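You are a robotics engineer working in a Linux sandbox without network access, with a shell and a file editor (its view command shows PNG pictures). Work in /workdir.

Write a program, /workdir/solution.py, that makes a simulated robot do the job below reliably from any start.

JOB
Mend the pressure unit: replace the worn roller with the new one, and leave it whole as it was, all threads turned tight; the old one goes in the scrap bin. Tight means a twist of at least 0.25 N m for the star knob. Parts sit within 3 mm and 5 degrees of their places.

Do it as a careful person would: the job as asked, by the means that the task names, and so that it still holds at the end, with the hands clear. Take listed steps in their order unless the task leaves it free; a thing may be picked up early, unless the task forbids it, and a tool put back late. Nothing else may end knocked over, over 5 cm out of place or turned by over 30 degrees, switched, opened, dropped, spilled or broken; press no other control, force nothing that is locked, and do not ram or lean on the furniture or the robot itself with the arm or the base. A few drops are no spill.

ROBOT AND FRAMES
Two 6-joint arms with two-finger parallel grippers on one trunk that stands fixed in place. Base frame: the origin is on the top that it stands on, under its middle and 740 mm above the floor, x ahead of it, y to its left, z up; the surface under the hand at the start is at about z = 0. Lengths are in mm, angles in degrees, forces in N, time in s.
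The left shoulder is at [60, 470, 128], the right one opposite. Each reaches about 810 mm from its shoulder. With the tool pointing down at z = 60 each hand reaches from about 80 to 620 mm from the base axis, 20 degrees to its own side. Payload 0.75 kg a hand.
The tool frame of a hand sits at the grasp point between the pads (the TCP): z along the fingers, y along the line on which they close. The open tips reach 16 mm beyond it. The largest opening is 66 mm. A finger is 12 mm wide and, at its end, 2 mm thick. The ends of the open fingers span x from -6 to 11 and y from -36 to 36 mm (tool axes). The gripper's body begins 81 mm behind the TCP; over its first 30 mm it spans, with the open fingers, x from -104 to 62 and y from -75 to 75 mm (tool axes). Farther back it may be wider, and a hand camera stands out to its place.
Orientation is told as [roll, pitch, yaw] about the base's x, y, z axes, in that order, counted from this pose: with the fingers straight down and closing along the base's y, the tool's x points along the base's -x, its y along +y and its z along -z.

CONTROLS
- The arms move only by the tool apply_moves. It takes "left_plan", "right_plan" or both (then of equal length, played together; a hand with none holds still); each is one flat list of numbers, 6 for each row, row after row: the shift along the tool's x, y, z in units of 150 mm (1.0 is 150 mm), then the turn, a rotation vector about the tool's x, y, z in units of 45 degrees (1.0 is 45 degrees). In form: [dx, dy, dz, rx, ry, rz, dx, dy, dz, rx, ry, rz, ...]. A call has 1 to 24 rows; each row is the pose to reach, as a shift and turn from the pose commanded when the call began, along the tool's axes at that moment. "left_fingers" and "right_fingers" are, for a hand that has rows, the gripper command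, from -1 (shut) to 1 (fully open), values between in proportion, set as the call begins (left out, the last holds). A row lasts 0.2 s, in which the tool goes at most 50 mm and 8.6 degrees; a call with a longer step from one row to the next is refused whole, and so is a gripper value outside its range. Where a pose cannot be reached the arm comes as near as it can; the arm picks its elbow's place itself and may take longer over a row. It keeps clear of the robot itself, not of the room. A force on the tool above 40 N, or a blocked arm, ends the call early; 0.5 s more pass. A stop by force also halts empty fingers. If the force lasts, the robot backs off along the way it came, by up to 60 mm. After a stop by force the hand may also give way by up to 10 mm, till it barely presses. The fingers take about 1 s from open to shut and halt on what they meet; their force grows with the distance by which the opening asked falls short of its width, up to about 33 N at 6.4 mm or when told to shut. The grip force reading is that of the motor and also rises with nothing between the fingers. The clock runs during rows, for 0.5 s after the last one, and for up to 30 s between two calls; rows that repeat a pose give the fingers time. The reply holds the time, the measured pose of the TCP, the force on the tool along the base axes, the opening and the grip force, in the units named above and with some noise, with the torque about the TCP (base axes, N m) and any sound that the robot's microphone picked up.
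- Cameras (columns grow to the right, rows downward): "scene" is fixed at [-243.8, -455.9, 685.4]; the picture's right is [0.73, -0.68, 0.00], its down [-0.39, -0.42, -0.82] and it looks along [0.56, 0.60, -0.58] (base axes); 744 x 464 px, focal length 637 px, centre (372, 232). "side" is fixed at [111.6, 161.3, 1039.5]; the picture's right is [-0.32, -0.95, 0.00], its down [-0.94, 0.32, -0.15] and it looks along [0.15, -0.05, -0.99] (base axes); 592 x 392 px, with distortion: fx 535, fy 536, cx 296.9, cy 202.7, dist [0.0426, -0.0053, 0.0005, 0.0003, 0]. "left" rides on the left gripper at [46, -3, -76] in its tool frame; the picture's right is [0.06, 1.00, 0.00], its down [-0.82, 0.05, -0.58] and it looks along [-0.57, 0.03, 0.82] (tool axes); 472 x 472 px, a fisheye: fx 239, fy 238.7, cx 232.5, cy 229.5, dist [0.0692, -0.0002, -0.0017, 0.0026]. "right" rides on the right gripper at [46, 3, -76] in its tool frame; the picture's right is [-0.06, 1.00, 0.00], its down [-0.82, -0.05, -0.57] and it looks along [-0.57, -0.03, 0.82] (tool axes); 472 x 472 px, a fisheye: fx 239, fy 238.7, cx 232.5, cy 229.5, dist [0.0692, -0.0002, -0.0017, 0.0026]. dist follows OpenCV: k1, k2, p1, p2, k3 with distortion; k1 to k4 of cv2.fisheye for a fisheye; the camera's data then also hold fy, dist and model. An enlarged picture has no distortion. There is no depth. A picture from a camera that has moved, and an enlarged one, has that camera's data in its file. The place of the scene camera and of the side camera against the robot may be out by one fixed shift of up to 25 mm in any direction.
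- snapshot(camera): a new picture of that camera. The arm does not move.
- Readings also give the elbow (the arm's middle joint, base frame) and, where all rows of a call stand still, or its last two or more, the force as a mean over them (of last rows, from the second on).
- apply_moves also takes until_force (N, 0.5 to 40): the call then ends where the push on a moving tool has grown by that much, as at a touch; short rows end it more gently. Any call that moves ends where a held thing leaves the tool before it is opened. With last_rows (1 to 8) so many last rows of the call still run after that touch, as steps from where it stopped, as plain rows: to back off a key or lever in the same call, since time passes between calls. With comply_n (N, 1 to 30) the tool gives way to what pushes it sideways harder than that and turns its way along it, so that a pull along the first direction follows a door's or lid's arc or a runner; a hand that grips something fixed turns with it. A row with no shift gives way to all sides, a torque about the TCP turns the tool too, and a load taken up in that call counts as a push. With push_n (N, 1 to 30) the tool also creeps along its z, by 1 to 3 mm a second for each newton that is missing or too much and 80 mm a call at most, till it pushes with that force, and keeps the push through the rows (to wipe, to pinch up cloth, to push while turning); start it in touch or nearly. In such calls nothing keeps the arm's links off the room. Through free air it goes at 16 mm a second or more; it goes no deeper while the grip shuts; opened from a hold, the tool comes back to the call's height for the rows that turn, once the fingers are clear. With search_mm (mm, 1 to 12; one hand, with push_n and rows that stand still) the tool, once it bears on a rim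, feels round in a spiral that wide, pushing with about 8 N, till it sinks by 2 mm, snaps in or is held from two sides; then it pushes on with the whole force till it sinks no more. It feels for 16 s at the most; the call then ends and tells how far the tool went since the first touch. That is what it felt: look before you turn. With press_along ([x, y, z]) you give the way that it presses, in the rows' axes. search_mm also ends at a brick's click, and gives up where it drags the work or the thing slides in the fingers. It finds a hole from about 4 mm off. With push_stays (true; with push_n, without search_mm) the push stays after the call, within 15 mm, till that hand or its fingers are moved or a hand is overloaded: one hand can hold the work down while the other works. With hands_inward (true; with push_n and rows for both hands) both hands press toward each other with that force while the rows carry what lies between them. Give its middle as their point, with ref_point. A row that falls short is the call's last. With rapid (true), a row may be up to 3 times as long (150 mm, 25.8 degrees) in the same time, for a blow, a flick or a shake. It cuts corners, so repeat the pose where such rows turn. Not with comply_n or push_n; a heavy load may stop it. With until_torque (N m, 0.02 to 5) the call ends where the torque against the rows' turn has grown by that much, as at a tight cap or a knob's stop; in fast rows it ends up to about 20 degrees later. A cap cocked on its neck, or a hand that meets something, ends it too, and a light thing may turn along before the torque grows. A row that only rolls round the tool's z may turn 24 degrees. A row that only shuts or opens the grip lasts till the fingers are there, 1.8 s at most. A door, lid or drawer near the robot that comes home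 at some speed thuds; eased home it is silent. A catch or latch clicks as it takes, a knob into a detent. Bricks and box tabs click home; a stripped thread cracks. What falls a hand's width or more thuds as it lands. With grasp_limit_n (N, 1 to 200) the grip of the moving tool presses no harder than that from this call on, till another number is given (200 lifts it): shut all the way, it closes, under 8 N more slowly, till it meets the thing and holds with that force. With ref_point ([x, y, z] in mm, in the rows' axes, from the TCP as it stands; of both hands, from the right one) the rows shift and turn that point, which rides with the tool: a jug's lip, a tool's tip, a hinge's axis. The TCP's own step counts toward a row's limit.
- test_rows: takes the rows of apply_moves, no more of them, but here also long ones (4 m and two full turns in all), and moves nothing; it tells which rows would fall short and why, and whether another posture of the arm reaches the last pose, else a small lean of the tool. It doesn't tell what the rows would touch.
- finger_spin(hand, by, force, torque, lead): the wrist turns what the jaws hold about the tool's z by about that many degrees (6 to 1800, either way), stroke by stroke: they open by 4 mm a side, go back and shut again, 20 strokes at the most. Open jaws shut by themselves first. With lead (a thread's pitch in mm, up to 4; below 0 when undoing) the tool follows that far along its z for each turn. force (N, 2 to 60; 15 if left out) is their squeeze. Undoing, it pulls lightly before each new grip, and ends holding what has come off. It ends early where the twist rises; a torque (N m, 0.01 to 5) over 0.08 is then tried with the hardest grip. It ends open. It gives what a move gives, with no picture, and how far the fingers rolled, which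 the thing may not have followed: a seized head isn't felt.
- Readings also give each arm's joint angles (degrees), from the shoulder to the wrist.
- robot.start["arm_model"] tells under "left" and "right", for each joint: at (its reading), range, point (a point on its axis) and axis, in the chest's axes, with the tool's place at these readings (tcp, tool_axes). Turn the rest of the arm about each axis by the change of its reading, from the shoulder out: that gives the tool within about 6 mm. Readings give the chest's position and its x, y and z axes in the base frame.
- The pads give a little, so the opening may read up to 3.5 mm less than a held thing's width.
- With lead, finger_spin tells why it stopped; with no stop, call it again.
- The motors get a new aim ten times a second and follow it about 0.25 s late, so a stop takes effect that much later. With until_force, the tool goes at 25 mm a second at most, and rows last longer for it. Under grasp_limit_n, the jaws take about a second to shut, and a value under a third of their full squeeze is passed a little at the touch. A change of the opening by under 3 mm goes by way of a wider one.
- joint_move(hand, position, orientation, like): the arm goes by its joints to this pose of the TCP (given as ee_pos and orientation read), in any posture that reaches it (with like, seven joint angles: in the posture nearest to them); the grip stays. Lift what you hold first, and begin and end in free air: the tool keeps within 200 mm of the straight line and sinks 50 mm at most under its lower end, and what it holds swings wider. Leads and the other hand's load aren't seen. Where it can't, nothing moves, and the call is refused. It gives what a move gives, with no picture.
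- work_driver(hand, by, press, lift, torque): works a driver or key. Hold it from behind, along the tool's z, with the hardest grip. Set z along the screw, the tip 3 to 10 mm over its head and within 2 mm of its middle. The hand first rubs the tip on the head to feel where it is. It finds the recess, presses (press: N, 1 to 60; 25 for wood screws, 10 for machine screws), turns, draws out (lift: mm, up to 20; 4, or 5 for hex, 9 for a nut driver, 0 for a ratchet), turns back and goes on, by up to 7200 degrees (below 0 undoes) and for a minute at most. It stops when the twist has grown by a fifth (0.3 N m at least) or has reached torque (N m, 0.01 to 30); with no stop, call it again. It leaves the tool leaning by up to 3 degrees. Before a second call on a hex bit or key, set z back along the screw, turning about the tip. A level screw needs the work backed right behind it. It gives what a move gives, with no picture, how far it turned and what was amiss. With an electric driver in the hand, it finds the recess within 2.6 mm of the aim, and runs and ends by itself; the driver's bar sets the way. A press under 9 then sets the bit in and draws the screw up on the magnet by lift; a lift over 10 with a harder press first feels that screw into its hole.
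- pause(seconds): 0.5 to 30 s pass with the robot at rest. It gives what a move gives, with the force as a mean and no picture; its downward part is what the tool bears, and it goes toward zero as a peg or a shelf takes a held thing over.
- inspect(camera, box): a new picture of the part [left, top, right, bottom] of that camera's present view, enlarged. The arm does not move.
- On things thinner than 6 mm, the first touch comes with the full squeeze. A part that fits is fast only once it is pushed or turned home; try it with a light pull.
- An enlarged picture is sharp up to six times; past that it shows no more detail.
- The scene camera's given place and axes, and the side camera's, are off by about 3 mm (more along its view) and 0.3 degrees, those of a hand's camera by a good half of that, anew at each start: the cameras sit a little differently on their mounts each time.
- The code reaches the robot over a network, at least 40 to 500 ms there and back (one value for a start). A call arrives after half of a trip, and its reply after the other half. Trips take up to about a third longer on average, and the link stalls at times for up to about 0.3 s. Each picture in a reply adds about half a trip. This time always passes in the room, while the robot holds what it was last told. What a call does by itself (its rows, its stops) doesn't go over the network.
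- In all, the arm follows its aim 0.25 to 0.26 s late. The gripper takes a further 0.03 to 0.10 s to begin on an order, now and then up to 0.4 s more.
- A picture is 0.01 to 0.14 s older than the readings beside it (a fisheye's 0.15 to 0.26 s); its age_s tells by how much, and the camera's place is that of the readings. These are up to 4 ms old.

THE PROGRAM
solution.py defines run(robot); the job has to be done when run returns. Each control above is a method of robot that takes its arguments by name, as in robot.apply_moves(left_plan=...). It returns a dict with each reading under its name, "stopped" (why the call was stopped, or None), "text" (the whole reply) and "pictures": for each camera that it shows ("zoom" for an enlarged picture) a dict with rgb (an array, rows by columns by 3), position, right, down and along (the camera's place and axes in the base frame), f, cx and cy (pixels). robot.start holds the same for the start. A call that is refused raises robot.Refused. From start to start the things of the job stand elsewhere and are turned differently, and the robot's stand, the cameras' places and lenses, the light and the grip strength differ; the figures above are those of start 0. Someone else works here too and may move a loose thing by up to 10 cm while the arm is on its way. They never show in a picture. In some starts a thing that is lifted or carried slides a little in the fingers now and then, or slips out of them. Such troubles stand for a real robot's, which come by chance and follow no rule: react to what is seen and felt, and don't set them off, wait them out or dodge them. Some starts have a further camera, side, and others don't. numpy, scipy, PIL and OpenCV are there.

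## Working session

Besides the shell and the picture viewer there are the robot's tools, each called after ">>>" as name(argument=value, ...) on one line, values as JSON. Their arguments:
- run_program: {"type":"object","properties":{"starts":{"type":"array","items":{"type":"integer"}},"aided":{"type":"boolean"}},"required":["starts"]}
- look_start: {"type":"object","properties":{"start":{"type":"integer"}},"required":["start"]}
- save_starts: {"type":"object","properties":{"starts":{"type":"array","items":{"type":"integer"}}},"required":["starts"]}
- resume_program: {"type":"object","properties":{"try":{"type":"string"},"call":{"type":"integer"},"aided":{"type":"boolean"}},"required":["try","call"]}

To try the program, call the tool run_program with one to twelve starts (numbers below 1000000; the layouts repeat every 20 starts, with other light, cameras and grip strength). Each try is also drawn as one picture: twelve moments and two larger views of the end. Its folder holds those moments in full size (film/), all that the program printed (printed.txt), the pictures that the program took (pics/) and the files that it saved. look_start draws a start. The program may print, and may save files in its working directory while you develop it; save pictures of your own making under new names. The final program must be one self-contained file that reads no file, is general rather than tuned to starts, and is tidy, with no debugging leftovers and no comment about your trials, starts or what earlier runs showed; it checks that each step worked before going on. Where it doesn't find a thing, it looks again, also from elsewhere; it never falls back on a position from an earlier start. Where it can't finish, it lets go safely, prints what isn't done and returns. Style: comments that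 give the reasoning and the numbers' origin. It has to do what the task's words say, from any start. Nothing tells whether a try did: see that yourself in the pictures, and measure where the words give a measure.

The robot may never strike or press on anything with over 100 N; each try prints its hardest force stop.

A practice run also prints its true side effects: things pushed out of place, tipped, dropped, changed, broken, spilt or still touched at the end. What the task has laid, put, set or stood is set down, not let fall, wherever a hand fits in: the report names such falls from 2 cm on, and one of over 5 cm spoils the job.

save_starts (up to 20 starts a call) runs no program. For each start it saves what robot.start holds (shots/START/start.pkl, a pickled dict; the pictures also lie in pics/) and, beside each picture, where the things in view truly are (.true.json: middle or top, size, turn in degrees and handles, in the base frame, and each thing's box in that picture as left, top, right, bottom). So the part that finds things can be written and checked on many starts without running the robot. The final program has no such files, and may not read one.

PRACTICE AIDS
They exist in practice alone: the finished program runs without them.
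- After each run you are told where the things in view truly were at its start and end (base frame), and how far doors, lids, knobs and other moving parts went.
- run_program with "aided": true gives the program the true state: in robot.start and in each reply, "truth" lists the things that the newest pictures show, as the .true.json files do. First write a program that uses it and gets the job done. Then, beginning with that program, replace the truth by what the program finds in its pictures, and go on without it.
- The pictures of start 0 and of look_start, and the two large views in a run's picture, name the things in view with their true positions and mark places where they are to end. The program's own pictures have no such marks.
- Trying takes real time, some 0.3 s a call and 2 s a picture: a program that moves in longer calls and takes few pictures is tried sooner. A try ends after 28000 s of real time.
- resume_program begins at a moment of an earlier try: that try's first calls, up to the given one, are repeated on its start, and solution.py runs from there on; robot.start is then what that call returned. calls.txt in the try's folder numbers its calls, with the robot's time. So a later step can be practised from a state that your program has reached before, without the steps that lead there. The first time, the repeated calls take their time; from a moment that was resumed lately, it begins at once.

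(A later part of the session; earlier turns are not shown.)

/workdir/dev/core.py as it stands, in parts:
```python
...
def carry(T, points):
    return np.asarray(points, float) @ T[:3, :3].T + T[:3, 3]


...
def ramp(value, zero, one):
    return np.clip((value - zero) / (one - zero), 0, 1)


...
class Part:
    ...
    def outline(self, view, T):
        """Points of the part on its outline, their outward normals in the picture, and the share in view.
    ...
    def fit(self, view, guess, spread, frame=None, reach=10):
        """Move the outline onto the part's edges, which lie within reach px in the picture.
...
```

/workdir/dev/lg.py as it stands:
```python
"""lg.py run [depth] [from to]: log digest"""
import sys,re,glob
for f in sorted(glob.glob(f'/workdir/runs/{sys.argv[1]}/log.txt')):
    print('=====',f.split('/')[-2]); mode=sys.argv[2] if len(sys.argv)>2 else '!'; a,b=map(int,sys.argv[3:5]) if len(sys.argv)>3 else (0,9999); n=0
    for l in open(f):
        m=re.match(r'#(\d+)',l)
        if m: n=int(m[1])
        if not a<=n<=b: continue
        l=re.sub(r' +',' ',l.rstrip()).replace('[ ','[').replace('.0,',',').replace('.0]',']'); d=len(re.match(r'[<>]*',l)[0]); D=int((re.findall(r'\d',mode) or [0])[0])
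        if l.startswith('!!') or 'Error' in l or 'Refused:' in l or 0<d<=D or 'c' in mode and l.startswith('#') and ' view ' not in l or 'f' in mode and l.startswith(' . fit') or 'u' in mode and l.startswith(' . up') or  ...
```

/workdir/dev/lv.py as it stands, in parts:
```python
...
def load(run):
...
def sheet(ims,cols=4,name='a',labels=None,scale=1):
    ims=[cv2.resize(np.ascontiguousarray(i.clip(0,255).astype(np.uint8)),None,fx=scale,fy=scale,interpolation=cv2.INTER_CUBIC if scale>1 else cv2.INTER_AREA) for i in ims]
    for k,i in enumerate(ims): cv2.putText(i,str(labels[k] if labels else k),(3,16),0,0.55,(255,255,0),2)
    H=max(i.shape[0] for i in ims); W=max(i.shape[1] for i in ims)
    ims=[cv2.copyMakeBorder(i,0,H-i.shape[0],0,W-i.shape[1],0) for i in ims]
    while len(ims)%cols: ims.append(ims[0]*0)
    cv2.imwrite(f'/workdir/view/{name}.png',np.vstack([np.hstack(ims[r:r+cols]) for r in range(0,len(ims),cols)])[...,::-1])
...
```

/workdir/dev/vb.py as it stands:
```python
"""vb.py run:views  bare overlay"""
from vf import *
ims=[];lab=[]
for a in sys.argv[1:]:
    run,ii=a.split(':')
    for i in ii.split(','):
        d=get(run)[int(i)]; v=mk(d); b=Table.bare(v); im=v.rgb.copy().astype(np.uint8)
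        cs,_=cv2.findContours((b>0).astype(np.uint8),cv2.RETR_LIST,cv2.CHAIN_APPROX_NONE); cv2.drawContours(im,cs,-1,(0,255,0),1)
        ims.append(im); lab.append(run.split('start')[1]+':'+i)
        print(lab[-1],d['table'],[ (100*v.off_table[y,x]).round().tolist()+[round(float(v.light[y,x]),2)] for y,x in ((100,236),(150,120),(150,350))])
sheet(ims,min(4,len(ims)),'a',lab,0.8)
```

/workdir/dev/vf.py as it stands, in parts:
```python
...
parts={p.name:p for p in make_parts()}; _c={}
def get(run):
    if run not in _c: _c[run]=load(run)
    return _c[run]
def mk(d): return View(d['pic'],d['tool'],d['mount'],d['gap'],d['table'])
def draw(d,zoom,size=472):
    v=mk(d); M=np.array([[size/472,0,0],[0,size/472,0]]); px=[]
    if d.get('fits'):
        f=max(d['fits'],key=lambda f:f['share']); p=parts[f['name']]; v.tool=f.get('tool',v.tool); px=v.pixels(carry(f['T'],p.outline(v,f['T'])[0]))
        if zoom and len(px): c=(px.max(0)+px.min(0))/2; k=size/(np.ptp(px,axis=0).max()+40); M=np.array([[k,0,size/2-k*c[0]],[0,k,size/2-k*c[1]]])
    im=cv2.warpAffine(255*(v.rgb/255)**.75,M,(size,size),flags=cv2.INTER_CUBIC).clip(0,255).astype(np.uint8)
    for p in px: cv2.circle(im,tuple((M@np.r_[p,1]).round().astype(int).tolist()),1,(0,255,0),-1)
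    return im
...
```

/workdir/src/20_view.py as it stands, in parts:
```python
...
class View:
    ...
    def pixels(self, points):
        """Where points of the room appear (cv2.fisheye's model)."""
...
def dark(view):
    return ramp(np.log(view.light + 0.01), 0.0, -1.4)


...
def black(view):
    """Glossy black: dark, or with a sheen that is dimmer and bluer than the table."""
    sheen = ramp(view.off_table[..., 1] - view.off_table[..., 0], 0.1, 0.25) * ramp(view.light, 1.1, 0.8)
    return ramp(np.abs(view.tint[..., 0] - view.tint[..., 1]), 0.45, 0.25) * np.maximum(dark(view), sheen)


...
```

>>> run_program(starts=[21,23,24,25,26,32,35,38], aided=true)

```text
start 21: the program ran to its end; ended at 494 s after 311 calls; force stops 0; side effects: none; picture: runs/014_start21/film.png
truly, at the start (base frame, mm): steel roller middle [280.0, 145.0, 51.0], turned -90.0 degrees; new roller middle [147.0, -86.0, 23.0], turned 19.0 degrees; bridge plate middle [280.0, 100.0, 79.0], turned -90.0 degrees; star knob middle [280.0, 100.0, 96.0], turned -90.0 degrees; worn roller middle [280.0, 55.0, 51.0], turned -90.0 degrees; scrap bin top [311.0, -146.0, 4.0], turned -71.0 degrees; scrap bin middle [311.0, -146.0, 25.0], turned -71.0 degrees; leaflet middle [494.0, 206.0, 133.0], turned -74.0 degrees; pressure unit base middle [280.0, 100.0, 46.0], turned -90.0 degrees; label roll middle [130.0, 20.0, 20.0], turned -90.0 degrees; glue slug middle [630.0, -380.0, 25.0], turned -90.0 degrees
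truly, at the end (base frame, mm): steel roller middle [280.0, 145.0, 51.0], turned -90.0 degrees; new roller middle [147.0, -86.0, 23.0], turned 19.0 degrees; bridge plate middle [37.0, 172.0, 5.0], turned -80.0 degrees; star knob middle [161.0, 143.0, 13.0], turned -162.0 degrees; worn roller middle [-55.0, 97.0, 23.0], turned -41.0 degrees; scrap bin top [311.0, -146.0, 4.0], turned -71.0 degrees; scrap bin middle [311.0, -146.0, 25.0], turned -71.0 degrees; leaflet middle [494.0, 206.0, 133.0], turned -74.0 degrees; pressure unit base middle [280.0, 100.0, 46.0], turned -90.0 degrees; label roll middle [130.0, 20.0, 20.0], turned -90.0 degrees; glue slug middle [630.0, -380.0, 25.0], turned -90.0 degrees
Stopped, as the worn roller lies where no hand can take it. Not done: scrapping the worn roller, fitting the new roller, fitting the bridge plate, fitting and tightening the star knob.
calls 311 t 494.4 cpu 20

start 23: the program ran to its end; ended at 799 s after 444 calls; force stops 0; side effects: none; picture: runs/014_start23/film.png
truly, at the start (base frame, mm): steel roller middle [330.0, 195.0, 51.0], turned -90.0 degrees; new roller middle [292.0, -31.0, 23.0], turned 95.0 degrees; bridge plate middle [330.0, 150.0, 79.0], turned -90.0 degrees; star knob middle [330.0, 150.0, 96.0], turned -90.0 degrees; worn roller middle [330.0, 105.0, 51.0], turned -90.0 degrees; scrap bin top [394.0, -154.0, 4.0], turned -91.0 degrees; pressure unit base middle [330.0, 150.0, 46.0], turned -90.0 degrees; label roll middle [180.0, 70.0, 20.0], turned -90.0 degrees; scrap bin middle [394.0, -154.0, 25.0], turned -91.0 degrees; leaflet middle [618.0, 13.0, 133.0], turned -93.0 degrees
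truly, at the end (base frame, mm): steel roller middle [330.0, 195.0, 51.0], turned -90.0 degrees; new roller middle [330.0, 105.0, 51.0], turned -169.0 degrees; bridge plate middle [330.0, 150.0, 79.0], turned -90.0 degrees; star knob middle [449.0, 171.0, 13.0], turned -139.0 degrees; worn roller middle [399.0, -156.0, 27.0], turned -95.0 degrees; scrap bin top [393.0, -155.0, 4.0], turned -91.0 degrees; pressure unit base middle [330.0, 150.0, 46.0], turned -90.0 degrees; scrap bin middle [393.0, -155.0, 25.0], turned -91.0 degrees; label roll middle [180.0, 70.0, 20.0], turned -90.0 degrees
Trying again: the star knob is gone.
Trying again: the star knob is gone.
Trying again: the star knob is gone.
Trying again: the star knob is gone.
Trying again: the star knob is gone.
Trying again: the star knob is gone.
Trying again: the star knob is gone.
Trying again: the star knob is gone.
Stopped, as it went wrong eight times. Not done: fitting and tightening the star knob.
calls 444 t 799.2 cpu 33

start 24: the program ran to its end; ended at 296 s after 180 calls; force stops 0; side effects: none; picture: runs/014_start24/film.png
truly, at the start (base frame, mm): steel roller middle [330.0, 195.0, 51.0], turned -90.0 degrees; new roller middle [436.0, -53.0, 23.0], turned 129.0 degrees; bridge plate middle [330.0, 150.0, 79.0], turned -90.0 degrees; star knob middle [330.0, 150.0, 96.0], turned -90.0 degrees; worn roller middle [330.0, 105.0, 51.0], turned -90.0 degrees; scrap bin top [222.0, -140.0, 4.0], turned -76.0 degrees; scrap bin middle [222.0, -140.0, 25.0], turned -76.0 degrees; pressure unit base middle [330.0, 150.0, 46.0], turned -90.0 degrees; label roll middle [180.0, 70.0, 20.0], turned -90.0 degrees; leaflet middle [603.0, 83.0, 133.0], turned -90.0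 degrees
truly, at the end (base frame, mm): steel roller middle [330.0, 195.0, 51.0], turned -90.0 degrees; new roller middle [436.0, -53.0, 23.0], turned 129.0 degrees; bridge plate middle [330.0, 356.0, 5.0], turned -100.0 degrees; star knob middle [229.0, 213.0, 13.0], turned -100.0 degrees; worn roller middle [131.0, -20.0, 23.0], turned -119.0 degrees; scrap bin top [222.0, -140.0, 4.0], turned -76.0 degrees; pressure unit base middle [330.0, 150.0, 46.0], turned -90.0 degrees; scrap bin middle [222.0, -140.0, 25.0], turned -76.0 degrees; label roll middle [180.0, 70.0, 20.0], turned -90.0 degrees
Stopped, as row 1 steps farther than a row can; nothing moved. Not done: scrapping the worn roller, fitting the new roller, fitting the bridge plate, fitting and tightening the star knob.
calls 180 t 296.2 cpu 10

start 25: the program ran to its end; ended at 693 s after 445 calls; force stops 0; side effects: none; picture: runs/014_start25/film.png
truly, at the start (base frame, mm): steel roller middle [330.0, 195.0, 51.0], turned -90.0 degrees; new roller middle [239.0, -22.0, 23.0], turned -80.0 degrees; bridge plate middle [330.0, 150.0, 79.0], turned -90.0 degrees; star knob middle [330.0, 150.0, 96.0], turned -90.0 degrees; worn roller middle [330.0, 105.0, 51.0], turned -90.0 degrees; scrap bin top [326.0, -205.0, 4.0], turned -58.0 degrees; leaflet middle [512.0, 192.0, 133.0], turned -93.0 degrees; pressure unit base middle [330.0, 150.0, 46.0], turned -90.0 degrees; scrap bin middle [326.0, -205.0, 25.0], turned -58.0 degrees; label roll middle [180.0, 70.0, 20.0], turned -90.0 degrees
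truly, at the end (base frame, mm): steel roller middle [330.0, 195.0, 51.0], turned -90.0 degrees; new roller middle [330.0, 105.0, 51.0], turned 51.0 degrees; bridge plate middle [330.0, 150.0, 79.0], turned -90.0 degrees; star knob middle [330.0, 150.0, 96.0], turned 88.0 degrees; worn roller middle [324.0, -208.0, 27.0], turned -97.0 degrees; scrap bin top [326.0, -204.0, 4.0], turned -58.0 degrees; scrap bin middle [326.0, -204.0, 25.0], turned -58.0 degrees; pressure unit base middle [330.0, 150.0, 46.0], turned -90.0 degrees; leaflet middle [512.0, 192.0, 133.0], turned -93.0 degrees; label roll middle [180.0, 70.0, 20.0], turned -90.0 degrees
The unit is mended, and the worn roller is in the scrap bin.
calls 445 t 693.3 cpu 19

start 26: the program ran to its end; ended at 55 s after 31 calls; force stops 0; side effects: none; picture: runs/014_start26/film.png
truly, at the start (base frame, mm): steel roller middle [280.0, 145.0, 51.0], turned -90.0 degrees; new roller middle [333.0, -56.0, 23.0], turned 66.0 degrees; bridge plate middle [280.0, 100.0, 79.0], turned -90.0 degrees; star knob middle [280.0, 100.0, 96.0], turned -90.0 degrees; worn roller middle [280.0, 55.0, 51.0], turned -90.0 degrees; scrap bin top [164.0, -189.0, 4.0], turned -96.0 degrees; pressure unit base middle [280.0, 100.0, 46.0], turned -90.0 degrees; scrap bin middle [164.0, -189.0, 25.0], turned -96.0 degrees; leaflet middle [584.0, 180.0, 133.0], turned -96.0 degrees; label roll middle [130.0, 20.0, 20.0], turned -90.0 degrees
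truly, at the end (base frame, mm): steel roller middle [280.0, 145.0, 51.0], turned -90.0 degrees; new roller middle [333.0, -56.0, 23.0], turned 66.0 degrees; bridge plate middle [280.0, 100.0, 79.0], turned -90.0 degrees; star knob middle [280.0, 100.0, 96.0], turned -90.0 degrees; worn roller middle [280.0, 55.0, 51.0], turned -90.0 degrees; scrap bin top [164.0, -189.0, 4.0], turned -96.0 degrees; scrap bin middle [164.0, -189.0, 25.0], turned -96.0 degrees; pressure unit base middle [280.0, 100.0, 46.0], turned -90.0 degrees; label roll middle [130.0, 20.0, 20.0], turned -90.0 degrees; leaflet middle [584.0, 180.0, 133.0], turned -96.0 degrees
Stopped, as row 7 steps farther than a row can; nothing moved. Not done: finding the parts, taking the star knob off, taking the bridge plate off, scrapping the worn roller, fitting the new roller, fitting the bridge plate, fitting and tightening the star knob.
calls 31 t 54.6 cpu 4

start 32: the program ran to its end; ended at 307 s after 176 calls; force stops 0; side effects: none; picture: runs/014_start32/film.png
truly, at the start (base frame, mm): steel roller middle [280.0, 195.0, 51.0], turned -90.0 degrees; new roller middle [397.0, 79.0, 23.0], turned -179.0 degrees; bridge plate middle [280.0, 150.0, 79.0], turned -90.0 degrees; star knob middle [280.0, 150.0, 96.0], turned -90.0 degrees; worn roller middle [280.0, 105.0, 51.0], turned -90.0 degrees; scrap bin top [204.0, -181.0, 4.0], turned -52.0 degrees; pressure unit base middle [280.0, 150.0, 46.0], turned -90.0 degrees; scrap bin middle [204.0, -181.0, 25.0], turned -52.0 degrees; leaflet middle [554.0, 87.0, 133.0], turned -92.0 degrees; label roll middle [130.0, 70.0, 20.0], turned -90.0 degrees; glue slug middle [630.0, -330.0, 25.0], turned -90.0 degrees
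truly, at the end (base frame, mm): steel roller middle [280.0, 195.0, 51.0], turned -90.0 degrees; new roller middle [397.0, 79.0, 23.0], turned -179.0 degrees; bridge plate middle [315.0, 360.0, 5.0], turned -100.0 degrees; star knob middle [170.0, 184.0, 13.0], turned -160.0 degrees; worn roller middle [231.0, -15.0, 23.0], turned -119.0 degrees; scrap bin top [204.0, -181.0, 4.0], turned -52.0 degrees; scrap bin middle [204.0, -181.0, 25.0], turned -52.0 degrees; pressure unit base middle [280.0, 150.0, 46.0], turned -90.0 degrees; label roll middle [130.0, 70.0, 20.0], turned -90.0 degrees; leaflet middle [554.0, 87.0, 133.0], turned -92.0 degrees; glue slug middle [630.0, -330.0, 25.0], turned -90.0 degrees
Stopped, as row 1 steps farther than a row can; nothing moved. Not done: scrapping the worn roller, fitting the new roller, fitting the bridge plate, fitting and tightening the star knob.
calls 176 t 306.8 cpu 9

start 35: the program ran to its end; ended at 916 s after 660 calls; force stops 0; side effects: none; picture: runs/014_start35/film.png
truly, at the start (base frame, mm): steel roller middle [280.0, 145.0, 51.0], turned -90.0 degrees; new roller middle [190.0, -79.0, 23.0], turned -12.0 degrees; bridge plate middle [280.0, 100.0, 79.0], turned -90.0 degrees; star knob middle [280.0, 100.0, 96.0], turned -90.0 degrees; worn roller middle [280.0, 55.0, 51.0], turned -90.0 degrees; scrap bin top [347.0, -128.0, 4.0], turned -62.0 degrees; scrap bin middle [347.0, -128.0, 25.0], turned -62.0 degrees; pressure unit base middle [280.0, 100.0, 46.0], turned -90.0 degrees; leaflet middle [581.0, 109.0, 133.0], turned -91.0 degrees; label roll middle [130.0, 20.0, 20.0], turned -90.0 degrees
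truly, at the end (base frame, mm): steel roller middle [280.0, 145.0, 51.0], turned -90.0 degrees; new roller middle [280.0, 55.0, 51.0], turned 76.0 degrees; bridge plate middle [280.0, 100.0, 79.0], turned -90.0 degrees; star knob middle [280.0, 100.0, 96.0], turned 31.0 degrees; worn roller middle [353.0, -131.0, 27.0], turned -127.0 degrees; scrap bin top [346.0, -133.0, 4.0], turned -63.0 degrees; scrap bin middle [346.0, -133.0, 25.0], turned -63.0 degrees; pressure unit base middle [280.0, 100.0, 46.0], turned -90.0 degrees; label roll middle [130.0, 20.0, 20.0], turned -90.0 degrees; glue slug middle [630.0, -380.0, 25.0], turned -90.0 degrees; leaflet middle [581.0, 109.0, 133.0], turned -91.0 degrees
Trying again: stopped in row 7 (right hand): the held thing left the tool; the commanded pose is now the measured one.
Trying again: stopped in row 7 (right hand): the held thing left the tool; the commanded pose is now the measured one.
The unit is mended, and the worn roller is in the scrap bin.
calls 660 t 916.0 cpu 29

start 38: the program ran to its end; ended at 678 s after 479 calls; force stops 0; side effects: none; picture: runs/014_start38/film.png
truly, at the start (base frame, mm): steel roller middle [330.0, 195.0, 51.0], turned -90.0 degrees; new roller middle [422.0, -67.0, 23.0], turned -6.0 degrees; bridge plate middle [330.0, 150.0, 79.0], turned -90.0 degrees; star knob middle [330.0, 150.0, 96.0], turned -90.0 degrees; worn roller middle [330.0, 105.0, 51.0], turned -90.0 degrees; scrap bin top [294.0, -75.0, 4.0], turned -89.0 degrees; pressure unit base middle [330.0, 150.0, 46.0], turned -90.0 degrees; label roll middle [180.0, 70.0, 20.0], turned -90.0 degrees; scrap bin middle [294.0, -75.0, 25.0], turned -89.0 degrees; leaflet middle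 [627.0, 152.0, 133.0], turned -91.0 degrees
truly, at the end (base frame, mm): steel roller middle [330.0, 195.0, 51.0], turned -90.0 degrees; new roller middle [330.0, 105.0, 51.0], turned -34.0 degrees; bridge plate middle [330.0, 150.0, 79.0], turned 90.0 degrees; star knob middle [330.0, 150.0, 96.0], turned 29.0 degrees; worn roller middle [301.0, -77.0, 27.0], turned -93.0 degrees; scrap bin top [294.0, -75.0, 4.0], turned -89.0 degrees; pressure unit base middle [330.0, 150.0, 46.0], turned -90.0 degrees; scrap bin middle [294.0, -75.0, 25.0], turned -89.0 degrees; label roll middle [180.0, 70.0, 20.0], turned -90.0 degrees; leaflet middle [627.0, 152.0, 133.0], turned -91.0 degrees
Trying again: the bridge plate has moved.
The unit is mended, and the worn roller is in the scrap bin.
calls 479 t 677.8 cpu 23
```

```bash
cd /workdir; python3 dev/lg.py 014_start26 c3 22 31 | cut -c1-150; python3 dev/lg.py 014_start24 c4 172 180 | cut -c1-150; python3 dev/lg.py 014_start23 cf5 325 345 | cut -c1-190 | head -50
```

```text
===== 014_start26
#23 46.0 l {plan: 9} -> [207.0 81.7 211] [-0.2 0.2 -69] F[4.4 -9.9 1.7] Tz 0.0 gap 66.0
#25 49.4 l {plan: 13} -> [260.2 353.0 230.7] [0.5 -0.2 0.2] F[5.2 -4.1 2.1] Tz -0.07 gap 66.0
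#26 51.8 r {plan: 9} -> [397.0 -290.3 210] [-0.0 0.2 27.9] F[-9.9 -4.6 -5.8] Tz -0.06 gap 65.9
#28 54.6 r {plan: 10} -> [213.3 -284.2 209.7] [-0.1 0.1 50.4] F[7.0 6.1 2.8] Tz 0.03 gap 65.9
> leave #30 t54.6
>> withdraw right #30 t54.6
===== 014_start24
#172 283.1 l {plan: 3} -> [136.9 -12.8 28.5] [0.0 -0.4 59.9] F[-2.2 13.3 1] Tz -0.07 gap 55.8
#173 284.3 l {plan: 3} -> [137.0 -12.8 28.5] [0.0 -0.4 59.9] F[0.8 -2.4 12.2] Tz -0.09 gap 55.8
#174 285.1 l {plan: 1} -> [137.1 -12.5 28.6] [0.0 -0.5 59.9] F[-1.9 10.6 -4] Tz 0.01 gap 55.8
#175 287.1 l {plan: 2, fingers: 1.0} -> [137.4 -12.6 28.7] [-0.1 -0.5 59.9] F[-1.1 2.4 -1] Tz -0.05 gap 65.8
#176 289.1 l {plan: 7} -> [137.4 -14.1 73.7] [-0.1 -0.4 59.9] F[-0.3 1.8 -5.9] Tz 0.01 gap 65.8
>>> find scrap bin #176 t289.1
>>>> hover right [224.4 -134.4] 0 #176 t289.1
#177 290.9 l {plan: 6} -> [137.4 -13.5 162] [-0.2 -0.2 59.8] F[0.4 1.7 -5.6] Tz 0.0 gap 65.8
#178 294.9 l {plan: 17} -> [260.0 352.0 230.1] [-0.1 0.0 -0.2] F[7.7 -5.9 3.6] Tz 0.02 gap 65.8
> leave #179 t294.9
>> withdraw right #179 t294.9
#180 296.2 r {plan: 3} -> [259.7 -353.0 233.6] [0.4 -0.6 -0.3] F[-2.7 -2.0 -5.6] Tz 0.04 gap 66.1
===== 014_start23
#325 565.6 l {plan: 3} -> [336.8 154.1 130.9] [0.1 -0.9 88.6] F[1.3 -0.2 3.3] Tz 0.0 gap 29.8
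 . fit v 56 bridge plate 0.99 [-0.0 -0.5 -1.6 0.4 -0.1 -0.1] [336.5 150.1 117.2] z[-0.2 -0.3 57.3] yaw 88.6 in hand [4.2 0.2 13.6] true ([331, 149, 118], -90, 0)
>>>>> settle [336.3 151.0 96] [4.2 0.2 18.6] #326 t565.6
#327 568.3 l {plan: 6} -> [336.2 155.3 114.3] [0.4 -0.6 88.6] F[-0.9 0.3 3] Tz 0.05 gap 29.8
<<<<< settle True
 . fit v 57 bridge plate 0.99 [0.0 -0.0 -0.0 -0.0 -0.0 -0] [335.8 151.2 100.6] z[0.1 -0.0 57.3] yaw 88.6 in hand [4.2 0.2 13.6] true ([331, 151, 102], -90, 0)
>>>>> settle [336.3 151.0 96] [4.2 0.2 18.6] #328 t568.3
<<<<< settle True
 . fit v 58 bridge plate 0.99 [0.0 -0.0 -0.0 0.0 -0.0 0] [335.8 151.2 100.6] z[0.1 -0.0 57.3] yaw 88.6 in hand [4.2 0.2 13.6] true ([331, 151, 101], -90, 0)
>>>>> settle [336.3 151.0 96] [4.2 0.2 18.6] #329 t568.3
<<<<< settle True
 . fit v 59 bridge plate 0.98 [-0.0 -0.0 -0.0 -0.0 -0.0 0] [335.8 151.2 100.6] z[0.1 -0.0 57.3] yaw 88.6 in hand [4.2 0.2 13.6] true ([331, 151, 101], -90, 0)
>>>>> settle [336.3 151.0 96] [4.2 0.2 18.6] #330 t568.3
<<<<< settle True
<<<< align [336.3 151.0 79]
>>>> push [336.6 155.1 87.7] 3 9 #330 t568.3
#331 571.6 l {plan: 3} -> [336.5 155.4 111] [0.3 -0.5 88.7] F[0.5 -1.8 4.4] Tz 0.02 gap 29.8
#332 573.1 l {plan: 3} -> [336.5 154.8 108.8] [0.4 -0.5 88.7] F[0.2 -2.4 5.6] Tz 0.0 gap 29.8
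#333 574.5 l {plan: 3} -> [336.2 154.7 105] [0.5 -0.4 88.7] F[0.2 -1.9 3.5] Tz 0.03 gap 29.8
#334 576.0 l {plan: 3} -> [336.2 155.1 102.2] [0.4 -0.6 88.6] F[-0.7 -1.0 3.6] Tz -0.05 gap 29.8
#335 577.5 l {plan: 3} -> [336.3 154.4 99.4] [0.4 -0.6 88.7] F[0.3 -2.0 6.7] Tz 0.08 gap 29.8
#336 578.9 l {plan: 3} -> [335.9 154.5 96.7] [0.5 -0.5 88.6] F[-1.1 -1.2 3.4] Tz 0.0 gap 29.8
#337 580.4 l {plan: 3} -> [335.8 154.7 94.3] [0.5 -0.5 88.6] F[-0.6 -1.4 3.6] Tz 0.0 gap 29.8
#338 581.9 l {plan: 3} -> [335.8 154.5 91.8] [0.6 -0.5 88.6] F[-1.4 -1.2 10.7] Tz -0.01 gap 29.8
#339 583.3 l {plan: 3} -> [335.8 154.5 91.7] [0.6 -0.5 88.6] F[-2.0 -0.6 14.8] Tz 0.02 gap 29.8
<<<< push True
 . fit v 60 bridge plate 0.98 [0.0 0.4 -0.1 0.1 0.0 0] [335.3 150.8 77.9] z[0.3 0.0 57.3] yaw 88.6 in hand [3.8 0.2 13.7] true ([330, 150, 79], -90, 0)
>>>> let_go left #340 t583.3
#341 585.0 l {plan: 1} -> [335.7 154.5 91.7] [0.5 -0.5 88.6] F[-0.7 1.6 -1] Tz 0.02 gap 29.8
#342 586.6 l {plan: 2, fingers: 1.0} -> [335.8 154.4 91.9] [0.5 -0.5 88.6] F[0.0 0.5 -0.4] Tz -0.01 gap 65.9
#343 588.9 l {plan: 7} -> [336.2 154.2 136.4] [0.5 -0.5 88.6] F[0.7 1.0 -4.9] Tz -0.04 gap 65.9
>>>> check_seated bridge plate #343 t588.9
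>>>>> inspect bridge plate #343 t588.9
#344 590.4 l {plan: 3} -> [337.3 153.3 141.4] [-0.0 0.0 88.9] F[0.5 0.1 -6.6] Tz -0.01 gap 65.9
 . fit v 61 bridge plate 0.98 [0.2 -0.1 -1.1 0.0 -0.2 0.1] [336.1 150.5 77.9] z[-0.2 -0.0 57.3] yaw -91.4 in hand [2.1 1.6 63.8] true ([330, 150, 79], -90, 0)
<<<<< inspect True
> attempt g #345 t590.4
>> fit_knob #345 t590.4
>>> start_knob #345 t590.4
>>>> fetch left star knob #345 t590.4
>>>>> plan_grip left star knob 0 #345 t590.4
<<<<< plan_grip 39.18 [450.7 179.8 13]
>>>>> take left star knob [450.7 179.8 13] #345 t590.4
```

```bash
cd /workdir && python3 dev/lg.py 014_start23 cf5 346 358 | cut -c1-190 | head -30; for r in runs/014* runs/013*; do echo $r $(grep -c 'update.*True' $r/log.txt) $(grep 'update.*False' $r/log.txt | awk '{printf "%s:%s ",$4,$6}'); done
```

```text
===== 014_start23
#346 593.4 l {plan: 7} -> [450.1 181.8 139.9] [-0.1 -0.2 99.9] F[-11.8 8.0 -3.1] Tz 0.0 gap 65.9
#347 595.5 l {plan: 6} -> [451.1 180.1 72.1] [-0.4 0.2 99.8] F[0.8 -1.4 3.3] Tz 0.0 gap 65.9
 . fit v 62 star knob 0.82 [3.4 -7.6 3.1 0.0 0.0 -0.1] [454.1 172.2 8.1] z[-0.2 0.1 57.3] yaw 99.8 in hand [8.1 -1.2 64] true ([449, 171, 13], -139, 0)
#349 597.5 l {plan: 3} -> [453.3 171.7 54.3] [-0.1 0.0 99.8] F[-9.0 7.1 0.5] Tz -0.03 gap 65.9
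#350 599.8 l {plan: 7} -> [455.3 172.0 20.3] [-0.2 0.1 99.8] F[1.2 -1.1 4.3] Tz -0.03 gap 65.9
 . fit v 63 star knob 0.49 [-0.9 2.8 -1.3 -0.3 -0.1 -1.1] [453.2 175.1 6.8] z[-0.3 0.4 57.3] yaw 98.7 in hand [-3.4 1.6 13.5] true ([449, 171, 13], -139, 0)
 . fit v 63 star knob 0.44 [-1.3 2.7 -3.7 -0.3 -0.1 -3.8] [453.1 174.4 8.8] z[-0.1 0.3 57.3] yaw 41.2 in hand [-2.7 1.9 11.5] true ([449, 171, 13], -139, 0)
 . fit v 63 star knob 0.37 [-1.9 3.8 -2.5 -0.1 0.1 -1.8] [451.3 175.6 12.5] z[30.1 -32.0 36.8] yaw 43.2 in hand [-4.3 3.4 7.8] true ([449, 171, 13], -139, 0)
 . fit v 63 star knob 0.31 [-0.9 1.4 -1.0 0.3 0.1 12.9] [454.1 174.0 17.2] z[12.8 -55.8 -0.3] yaw 12.9 in hand [-2.1 0.9 3.1] true ([449, 171, 13], -139, 0)
 . fit v 63 star knob 0.55 [0.3 -0.7 1.5 -0.2 0.2 -4.5] [453.3 176.0 14] z[-0.2 -0.2 -57.3] yaw 40.5 in hand [-4.2 1.3 6.3] true ([449, 171, 13], -139, 0)
!! 351 take Retry('the star knob is gone')
>> recover #351 t599.8
>>> let_go left #351 t599.8
#352 602.2 l {plan: 1} -> [455.7 172.6 19.6] [-0.3 0.2 99.8] F[5.5 -3.3 -0.1] Tz 0.03 gap 65.9
#353 603.5 l {plan: 2, fingers: 1.0} -> [455.7 172.4 19.7] [-0.3 0.2 99.8] F[4.2 -2.7 -0.5] Tz -0.01 gap 65.9
#354 605.7 l {plan: 7} -> [456.0 172.1 66.2] [-0.4 0.3 99.8] F[0.0 1.1 -5.5] Tz -0.04 gap 65.9
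#355 606.8 l joint_move {position: [453.2, 173.61, 81.22], orientation: [-0.46, 0.49, 99.57]} -> [456.5 171.8 66.3] [-0.6 0.5 99.8] F[8.5 -5.4 0.9] Tz -0.02 gap 65.9
>>> find_again star knob #355 t606.8
>>>> find star knob #355 t606.8
>>>>> hover left [420.0 172.2] 0 #355 t606.8
#356 608.9 l {plan: 6} -> [456.3 172.5 140.9] [-0.7 0.6 99.9] F[0.2 0.0 -5.4] Tz -0.02 gap 65.9
#357 614.4 l {plan: 23} -> [419.7 171.8 211.6] [0.0 -5.2 -39.6] F[10.9 -7.7 2.6] Tz 0.07 gap 65.9
 . fit v 64 star knob 0.91 [0.3 -2.5 -1.8 -0.0 -0.1 -0.4] [454.4 169.7 10.7] z[-0.1 0.1 57.3] yaw 99.4 in hand [-9.8 20.5 202.6] true ([449, 171, 13], -139, 0)
>> fit_knob #358 t614.4
>>> start_knob #358 t614.4
>>>> fetch left star knob #358 t614.4
>>>>> plan_grip left star knob 0 #358 t614.4
<<<<< plan_grip 37.89 [454.4 169.7 18.7]
>>>>> take left star knob [454.4 169.7 18.7] #358 t614.4
runs/014_start21 8
runs/014_start23 19 56:---- 57:---- 58:---- 59:---- 60:----
runs/014_start24 8
runs/014_start25 15 4:--xx-x 4:--xx-x 44:---- 45:---x 46:---x 47:---x 48:----
runs/014_start26 5
runs/014_start32 8 4:--xx-x
runs/014_start35 15 4:--x-xx 4:--x-xx 83:---- 84:---- 85:---- 86:---- 87:----
runs/014_start38 19 56:---x 57:---- 58:---- 59:---- 60:--x- 61:---- 62:---- 63:---- 64:---- 65:----
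runs/013_start0 17 51:---- 52:---- 53:---- 54:---- 55:----
runs/013_start16 15 49:---- 50:---- 51:---- 52:---- 53:---- 59:-----x 60:-----x 61:-----x
runs/013_start18 8
runs/013_start2 28 61:---- 62:--x- 63:--x- 64:--x- 65:----
```

```bash
cd /workdir && python3 dev/vb.py 014_start23:57,62,63,64
```

```text
23:57 [147.5 118.7  93.8] [[-61.0, 70.0, 0.78], [1.0, 1.0, 0.82], [-0.0, 0.0, 0.99]]
23:62 [147.5 118.7  93.8] [[2.0, 0.0, 0.67], [1.0, -2.0, 0.75], [-3.0, 1.0, 0.45]]
23:63 [147.5 118.7  93.8] [[1.0, 1.0, 0.78], [2.0, -1.0, 0.69], [1.0, 2.0, 0.68]]
23:64 [147.5 118.7  93.8] [[-0.0, -1.0, 0.86], [1.0, -0.0, 0.93], [-0.0, -2.0, 0.94]]
```

View /workdir/view/a.png

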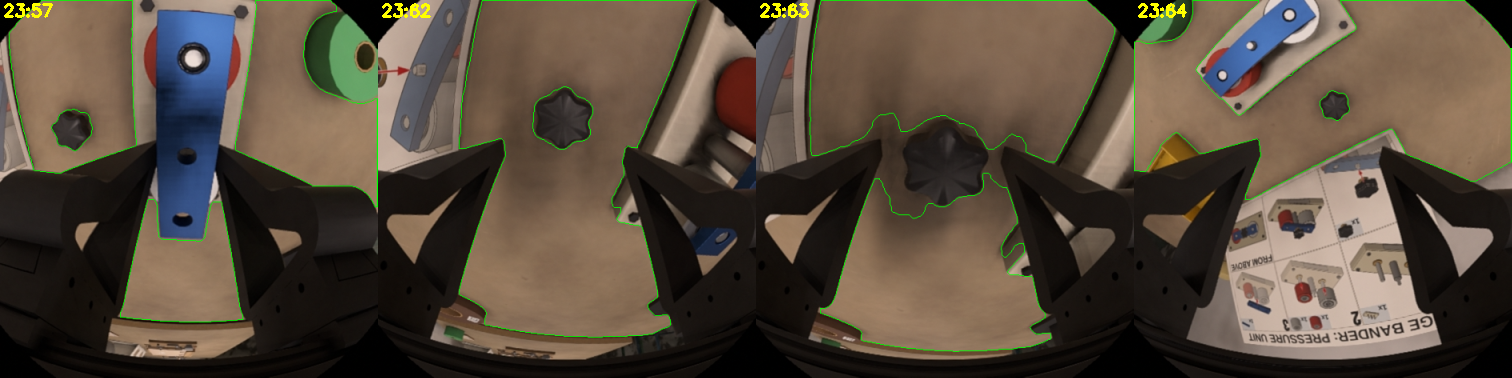

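```bash
cd /workdir && cat > dev/t9.py <<'EOF'
from vf import *
ims=[]
for run,i in (('014_start23',63),('014_start23',62)):
    d=get(run)[i]; d['fits']=d['fits'][:1]; ims.append(draw(d,True,400)); v=mk(d)
    f=d['fits'][0]; p=parts[f['name']]; px=v.pixels(carry(f['T'],p.outline(v,f['T'])[0])); c=(px.max(0)+px.min(0))/2; k=400/(np.ptp(px,axis=0).max()+40); M=np.array([[k,0,200-k*c[0]],[0,k,200-k*c[1]]])
    ims.append(np.repeat(cv2.warpAffine(255*black(v),M,(400,400))[...,None],3,2))
sheet(ims,4)
EOF
python3 dev/t9.py; for r in runs/014* runs/013*; do echo $r; grep 'fit v.*star knob' $r/log.txt | awk '{if($7>b[$4])b[$4]=$7} END{for(k=0;k<200;k++) if(k in b) printf "%s:%s ",k,b[k]; print ""}'; done
```

```text
runs/014_start21
9:0.95 10:0.78 11:0.87 12:0.88 13:0.90 14:0.90 15:0.92 16:0.92 17:0.89 18:1.00 19:0.98 
runs/014_start23
7:0.95 8:0.79 9:0.77 10:0.79 11:0.77 12:0.83 13:0.82 14:0.82 15:0.93 16:1.00 17:0.68 62:0.82 63:0.55 64:0.91 65:0.84 66:0.55 67:1.00 68:0.82 69:0.59 70:0.97 71:0.84 72:0.54 73:0.99 74:0.78 75:0.53 76:0.88 77:0.81 78:0.56 79:0.99 80:0.79 81:0.54 82:0.93 83:0.75 84:0.52 
runs/014_start24
8:0.91 9:0.79 10:0.85 11:0.81 12:0.78 13:0.82 14:0.86 15:0.83 16:0.91 17:1.00 18:0.81 
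runs/014_start25
8:0.90 9:0.78 10:0.87 11:0.90 12:0.94 13:0.95 14:0.94 15:0.97 16:0.93 17:1.00 18:0.93 50:1.00 51:0.90 52:0.98 53:0.96 54:0.93 55:0.92 56:0.95 57:0.94 58:0.95 59:0.96 60:0.96 61:0.92 
runs/014_start26

runs/014_start32
9:0.95 10:0.82 11:0.87 12:0.86 13:0.90 14:0.92 15:0.95 16:0.95 17:0.95 18:1.00 19:0.91 
runs/014_start35
8:0.96 9:0.77 10:0.82 11:0.83 12:0.87 13:0.81 14:0.86 15:0.90 16:0.84 17:1.00 18:0.98 89:1.00 90:0.92 91:0.91 92:0.82 93:0.91 94:0.95 95:0.92 96:0.92 97:0.91 98:0.91 99:0.95 100:0.95 
runs/014_start38
8:0.96 9:0.78 10:0.76 11:0.86 12:0.75 13:0.88 14:0.84 15:0.87 16:0.84 17:1.00 18:0.96 67:0.96 68:0.87 69:0.93 70:0.89 71:0.86 72:0.90 73:0.91 74:0.86 75:0.88 76:0.87 77:0.95 78:0.95 
runs/013_start0
8:0.99 9:0.79 10:0.85 11:0.88 12:0.87 13:0.86 14:0.90 15:0.90 16:0.94 17:1.00 18:1.00 57:0.99 58:0.82 59:1.00 60:0.93 61:0.91 62:0.92 63:0.96 64:0.94 65:0.92 66:0.96 67:0.97 68:0.99 
runs/013_start16
7:0.96 8:0.81 9:0.79 10:0.82 11:0.91 12:0.88 13:0.88 14:0.91 15:0.89 16:0.98 17:0.93 55:1.00 56:0.86 57:0.91 58:0.91 59:0.78 60:0.79 61:0.81 62:0.81 63:0.83 64:0.81 65:0.83 66:0.88 67:0.83 68:0.95 
runs/013_start18
8:0.92 9:0.78 10:0.68 11:0.77 12:0.78 13:0.73 14:0.76 15:0.77 16:0.82 17:1.00 18:0.93 
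runs/013_start2
8:0.97 9:0.78 10:0.82 11:0.87 12:0.86 13:0.82 14:0.83 15:0.88 16:0.81 17:1.00 18:0.93 67:0.97 68:0.61 69:0.95 70:0.91 71:0.93 72:0.94 73:0.94 74:0.95 75:0.94 76:0.96 77:0.95 78:0.95 
```

View /workdir/view/a.png

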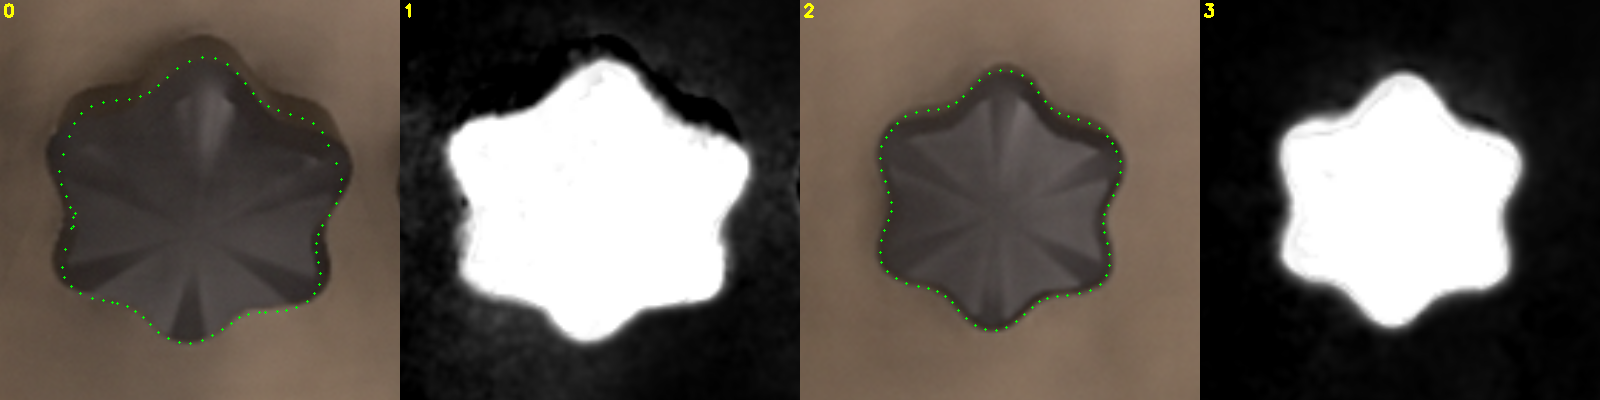

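```bash
cd /workdir && cat > dev/t10.py <<'EOF'
from vf import *
import glob
def mkb(hi,lo):
    def b(view):
        cool=view.off_table[...,1]-view.off_table[...,0]
        sheen = ramp(cool, 0.1, 0.25) * ramp(view.light, 1.1, 0.8)
        return ramp(cool,-hi,-lo)*ramp(view.tint[...,1]-view.tint[...,0],0.45,0.25)*np.maximum(dark(view), sheen)
    return b
K=parts['star knob']; res=[]
for r in sorted(glob.glob('/workdir/runs/01[34]*')):
    run=r.split('/')[-1]; V=load(run); idx=[i for i,d in enumerate(V) if d.get('fits') and d['fits'][0]['name']=='star knob']
    for i in idx[:3]+idx[9:14]:
        d=V[i]; f=d['fits'][0]; v=mk(d); row=[]
        for c in (black,mkb(.3,-.1),mkb(.4,0),mkb(.4,.15)):
            K.colour=c; T,s=K.fit(v,f['guess'],*f['a'],**f['k']); row.append(s)
        res.append(row)
        if min(row)<.72: print(run,i,(np.array(row)*100).round())
print((100*np.mean(res,0)),100*np.min(res,0))
EOF
time python3 dev/t10.py
```

```text
013_start18 10 [68.0 72.0 73.0 74.0]
013_start2 68 [61.0 90.0 91.0 94.0]
014_start23 17 [ 63.0 100.0 100.0 100.0]
014_start23 63 [49.0 85.0 87.0 90.0]
[89.0 90.7 91.7 91.7] [48.7 71.8 73.1 74.4]
real	0m29.378s
user	0m24.225s
sys	0m0.413s
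```

```bash
cd /workdir && python3 dev/lg.py 014_start38 t4 | grep -B4 -A8 '^!!' | cut -c1-150; python3 dev/lg.py 014_start35 4 150 420 | grep -v 'plan_grip\|push\|settle\|close\|hover' | cut -c1-110; python3 dev/lg.py 014_start21 4 140 420 | grep -v '>>> plan_grip\|push\|settle\|close\|hover' | cut -c1-110
```

```text
>>> put_on bridge plate #296 t431.5
>>>> fetch left bridge plate #296 t431.5
 TRUTH bridge plate [129, 177, 5] -98.0 0
 TRUTH bridge plate [99, 154, 5] -98.0 0
!! 303 take Retry('the bridge plate has moved')
>> recover #303 t441.0
>>> let_go left #303 t441.0
>>> find_again bridge plate #307 t445.9
>>>> find bridge plate #307 t445.9
>> fit_plate #310 t452.9
>>> put_on bridge plate #310 t452.9
>>>> fetch left bridge plate #310 t452.9
 TRUTH bridge plate [103, 153, 5] -98.0 0
===== 014_start35
>>>> park left right #159 t248.4
>>> find scrap bin #175 t269.7
>>> fetch right worn roller 30 #179 t278.1
>>>> take right worn roller [51.0 102.2 25.8] #179 t278.1
>>> set_down right [353.7 -127.8 26.5] #193 t300.8
>>>> let_go right #205 t315.9
> attempt g #210 t321.5
>> fit_roller #210 t321.5
>>> put_on new roller #210 t321.5
>>>> fetch left new roller #210 t321.5
!! 250 stopped in row 7 (right hand): the held thing left the tool; the commanded pose is now the measured one
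!! 250 park Retry('stopped in row 7 (right hand): the held thing left the tool; the commanded pose is now the 
>> recover #250 t373.1
>>> let_go right #250 t373.1
>>> find_again new roller #254 t378.5
>>>> find new roller #254 t378.5
>> fit_roller #257 t385.7
>>> put_on new roller #257 t385.7
>>>> fetch left new roller #257 t385.7
!! 349 stopped in row 7 (right hand): the held thing left the tool; the commanded pose is now the measured one
!! 349 park Retry('stopped in row 7 (right hand): the held thing left the tool; the commanded pose is now the 
>> recover #349 t497.4
>>> let_go right #349 t497.4
>>> find_again new roller #353 t502.9
>>>> find new roller #353 t502.9
>> fit_roller #358 t512.1
>>> put_on new roller #358 t512.1
>>>> fetch left new roller #358 t512.1
===== 014_start21
>>>> park left right #162 t277.6
>>> find scrap bin #179 t301.0
>>> fetch right worn roller 30 #183 t309.5
<<<< plan_grip inf None
<<<< plan_grip -9.24 [-27.3 148.7 25.2]
<<<< plan_grip inf None
>>>> take left worn roller [-27.3 148.7 25.2] #183 t309.5
>>>> park left right #195 t328.9
<<<< plan_grip inf None
<<<< plan_grip 2.72 [-29.4 109.5 24.2]
<<<< plan_grip inf None
>>>> take left worn roller [-29.4 109.5 24.2] #217 t363.3
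>>>> park left right #228 t376.7
<<<< plan_grip inf None
<<<< plan_grip 2.11 [-43.5 107.9 23.6]
<<<< plan_grip inf None
>>>> take left worn roller [-43.5 107.9 23.6] #252 t415.4
>>>> park left right #262 t427.1
<<<< plan_grip inf None
<<<< plan_grip 1.74 [-42.8 107.9 23.5]
<<<< plan_grip inf None
>>>> take left worn roller [-42.8 107.9 23.5] #281 t452.6
>>>> park left right #291 t465.1
!! 309 fetch Stuck('the worn roller lies where no hand can take it')
> leave #309 t488.5
>> withdraw left #309 t488.5
```

```bash
cd /workdir && cat > dev/vm.py <<'EOF'
"""vm.py run:state ...  height maps"""
from vf import *
import pickle
ims=[]
for a in sys.argv[1:]:
    run,s=a.split(':'); st=pickle.load(open(f'/workdir/runs/{run}/state_{s}.pkl','rb')); H=st['seen'].astype(float)[10:160,30:-10]
    im=cv2.applyColorMap((np.clip(H,0,150)*1.7).astype(np.uint8),cv2.COLORMAP_JET)[...,::-1].copy(); im[H==0]=255; im[H==300]=0
    im[20::20,::2]//=2; im[::2,10::20]//=2
    ims.append(cv2.resize(im[::-1,::-1],None,fx=2.5,fy=2.5,interpolation=0))
sheet(ims,min(3,len(ims)),'a',sys.argv[1:])
EOF
python3 dev/vm.py 014_start21:1 014_start21:end 014_start35:1 014_start35:end 014_start24:1 014_start32:1
```

```text
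(no output)
```

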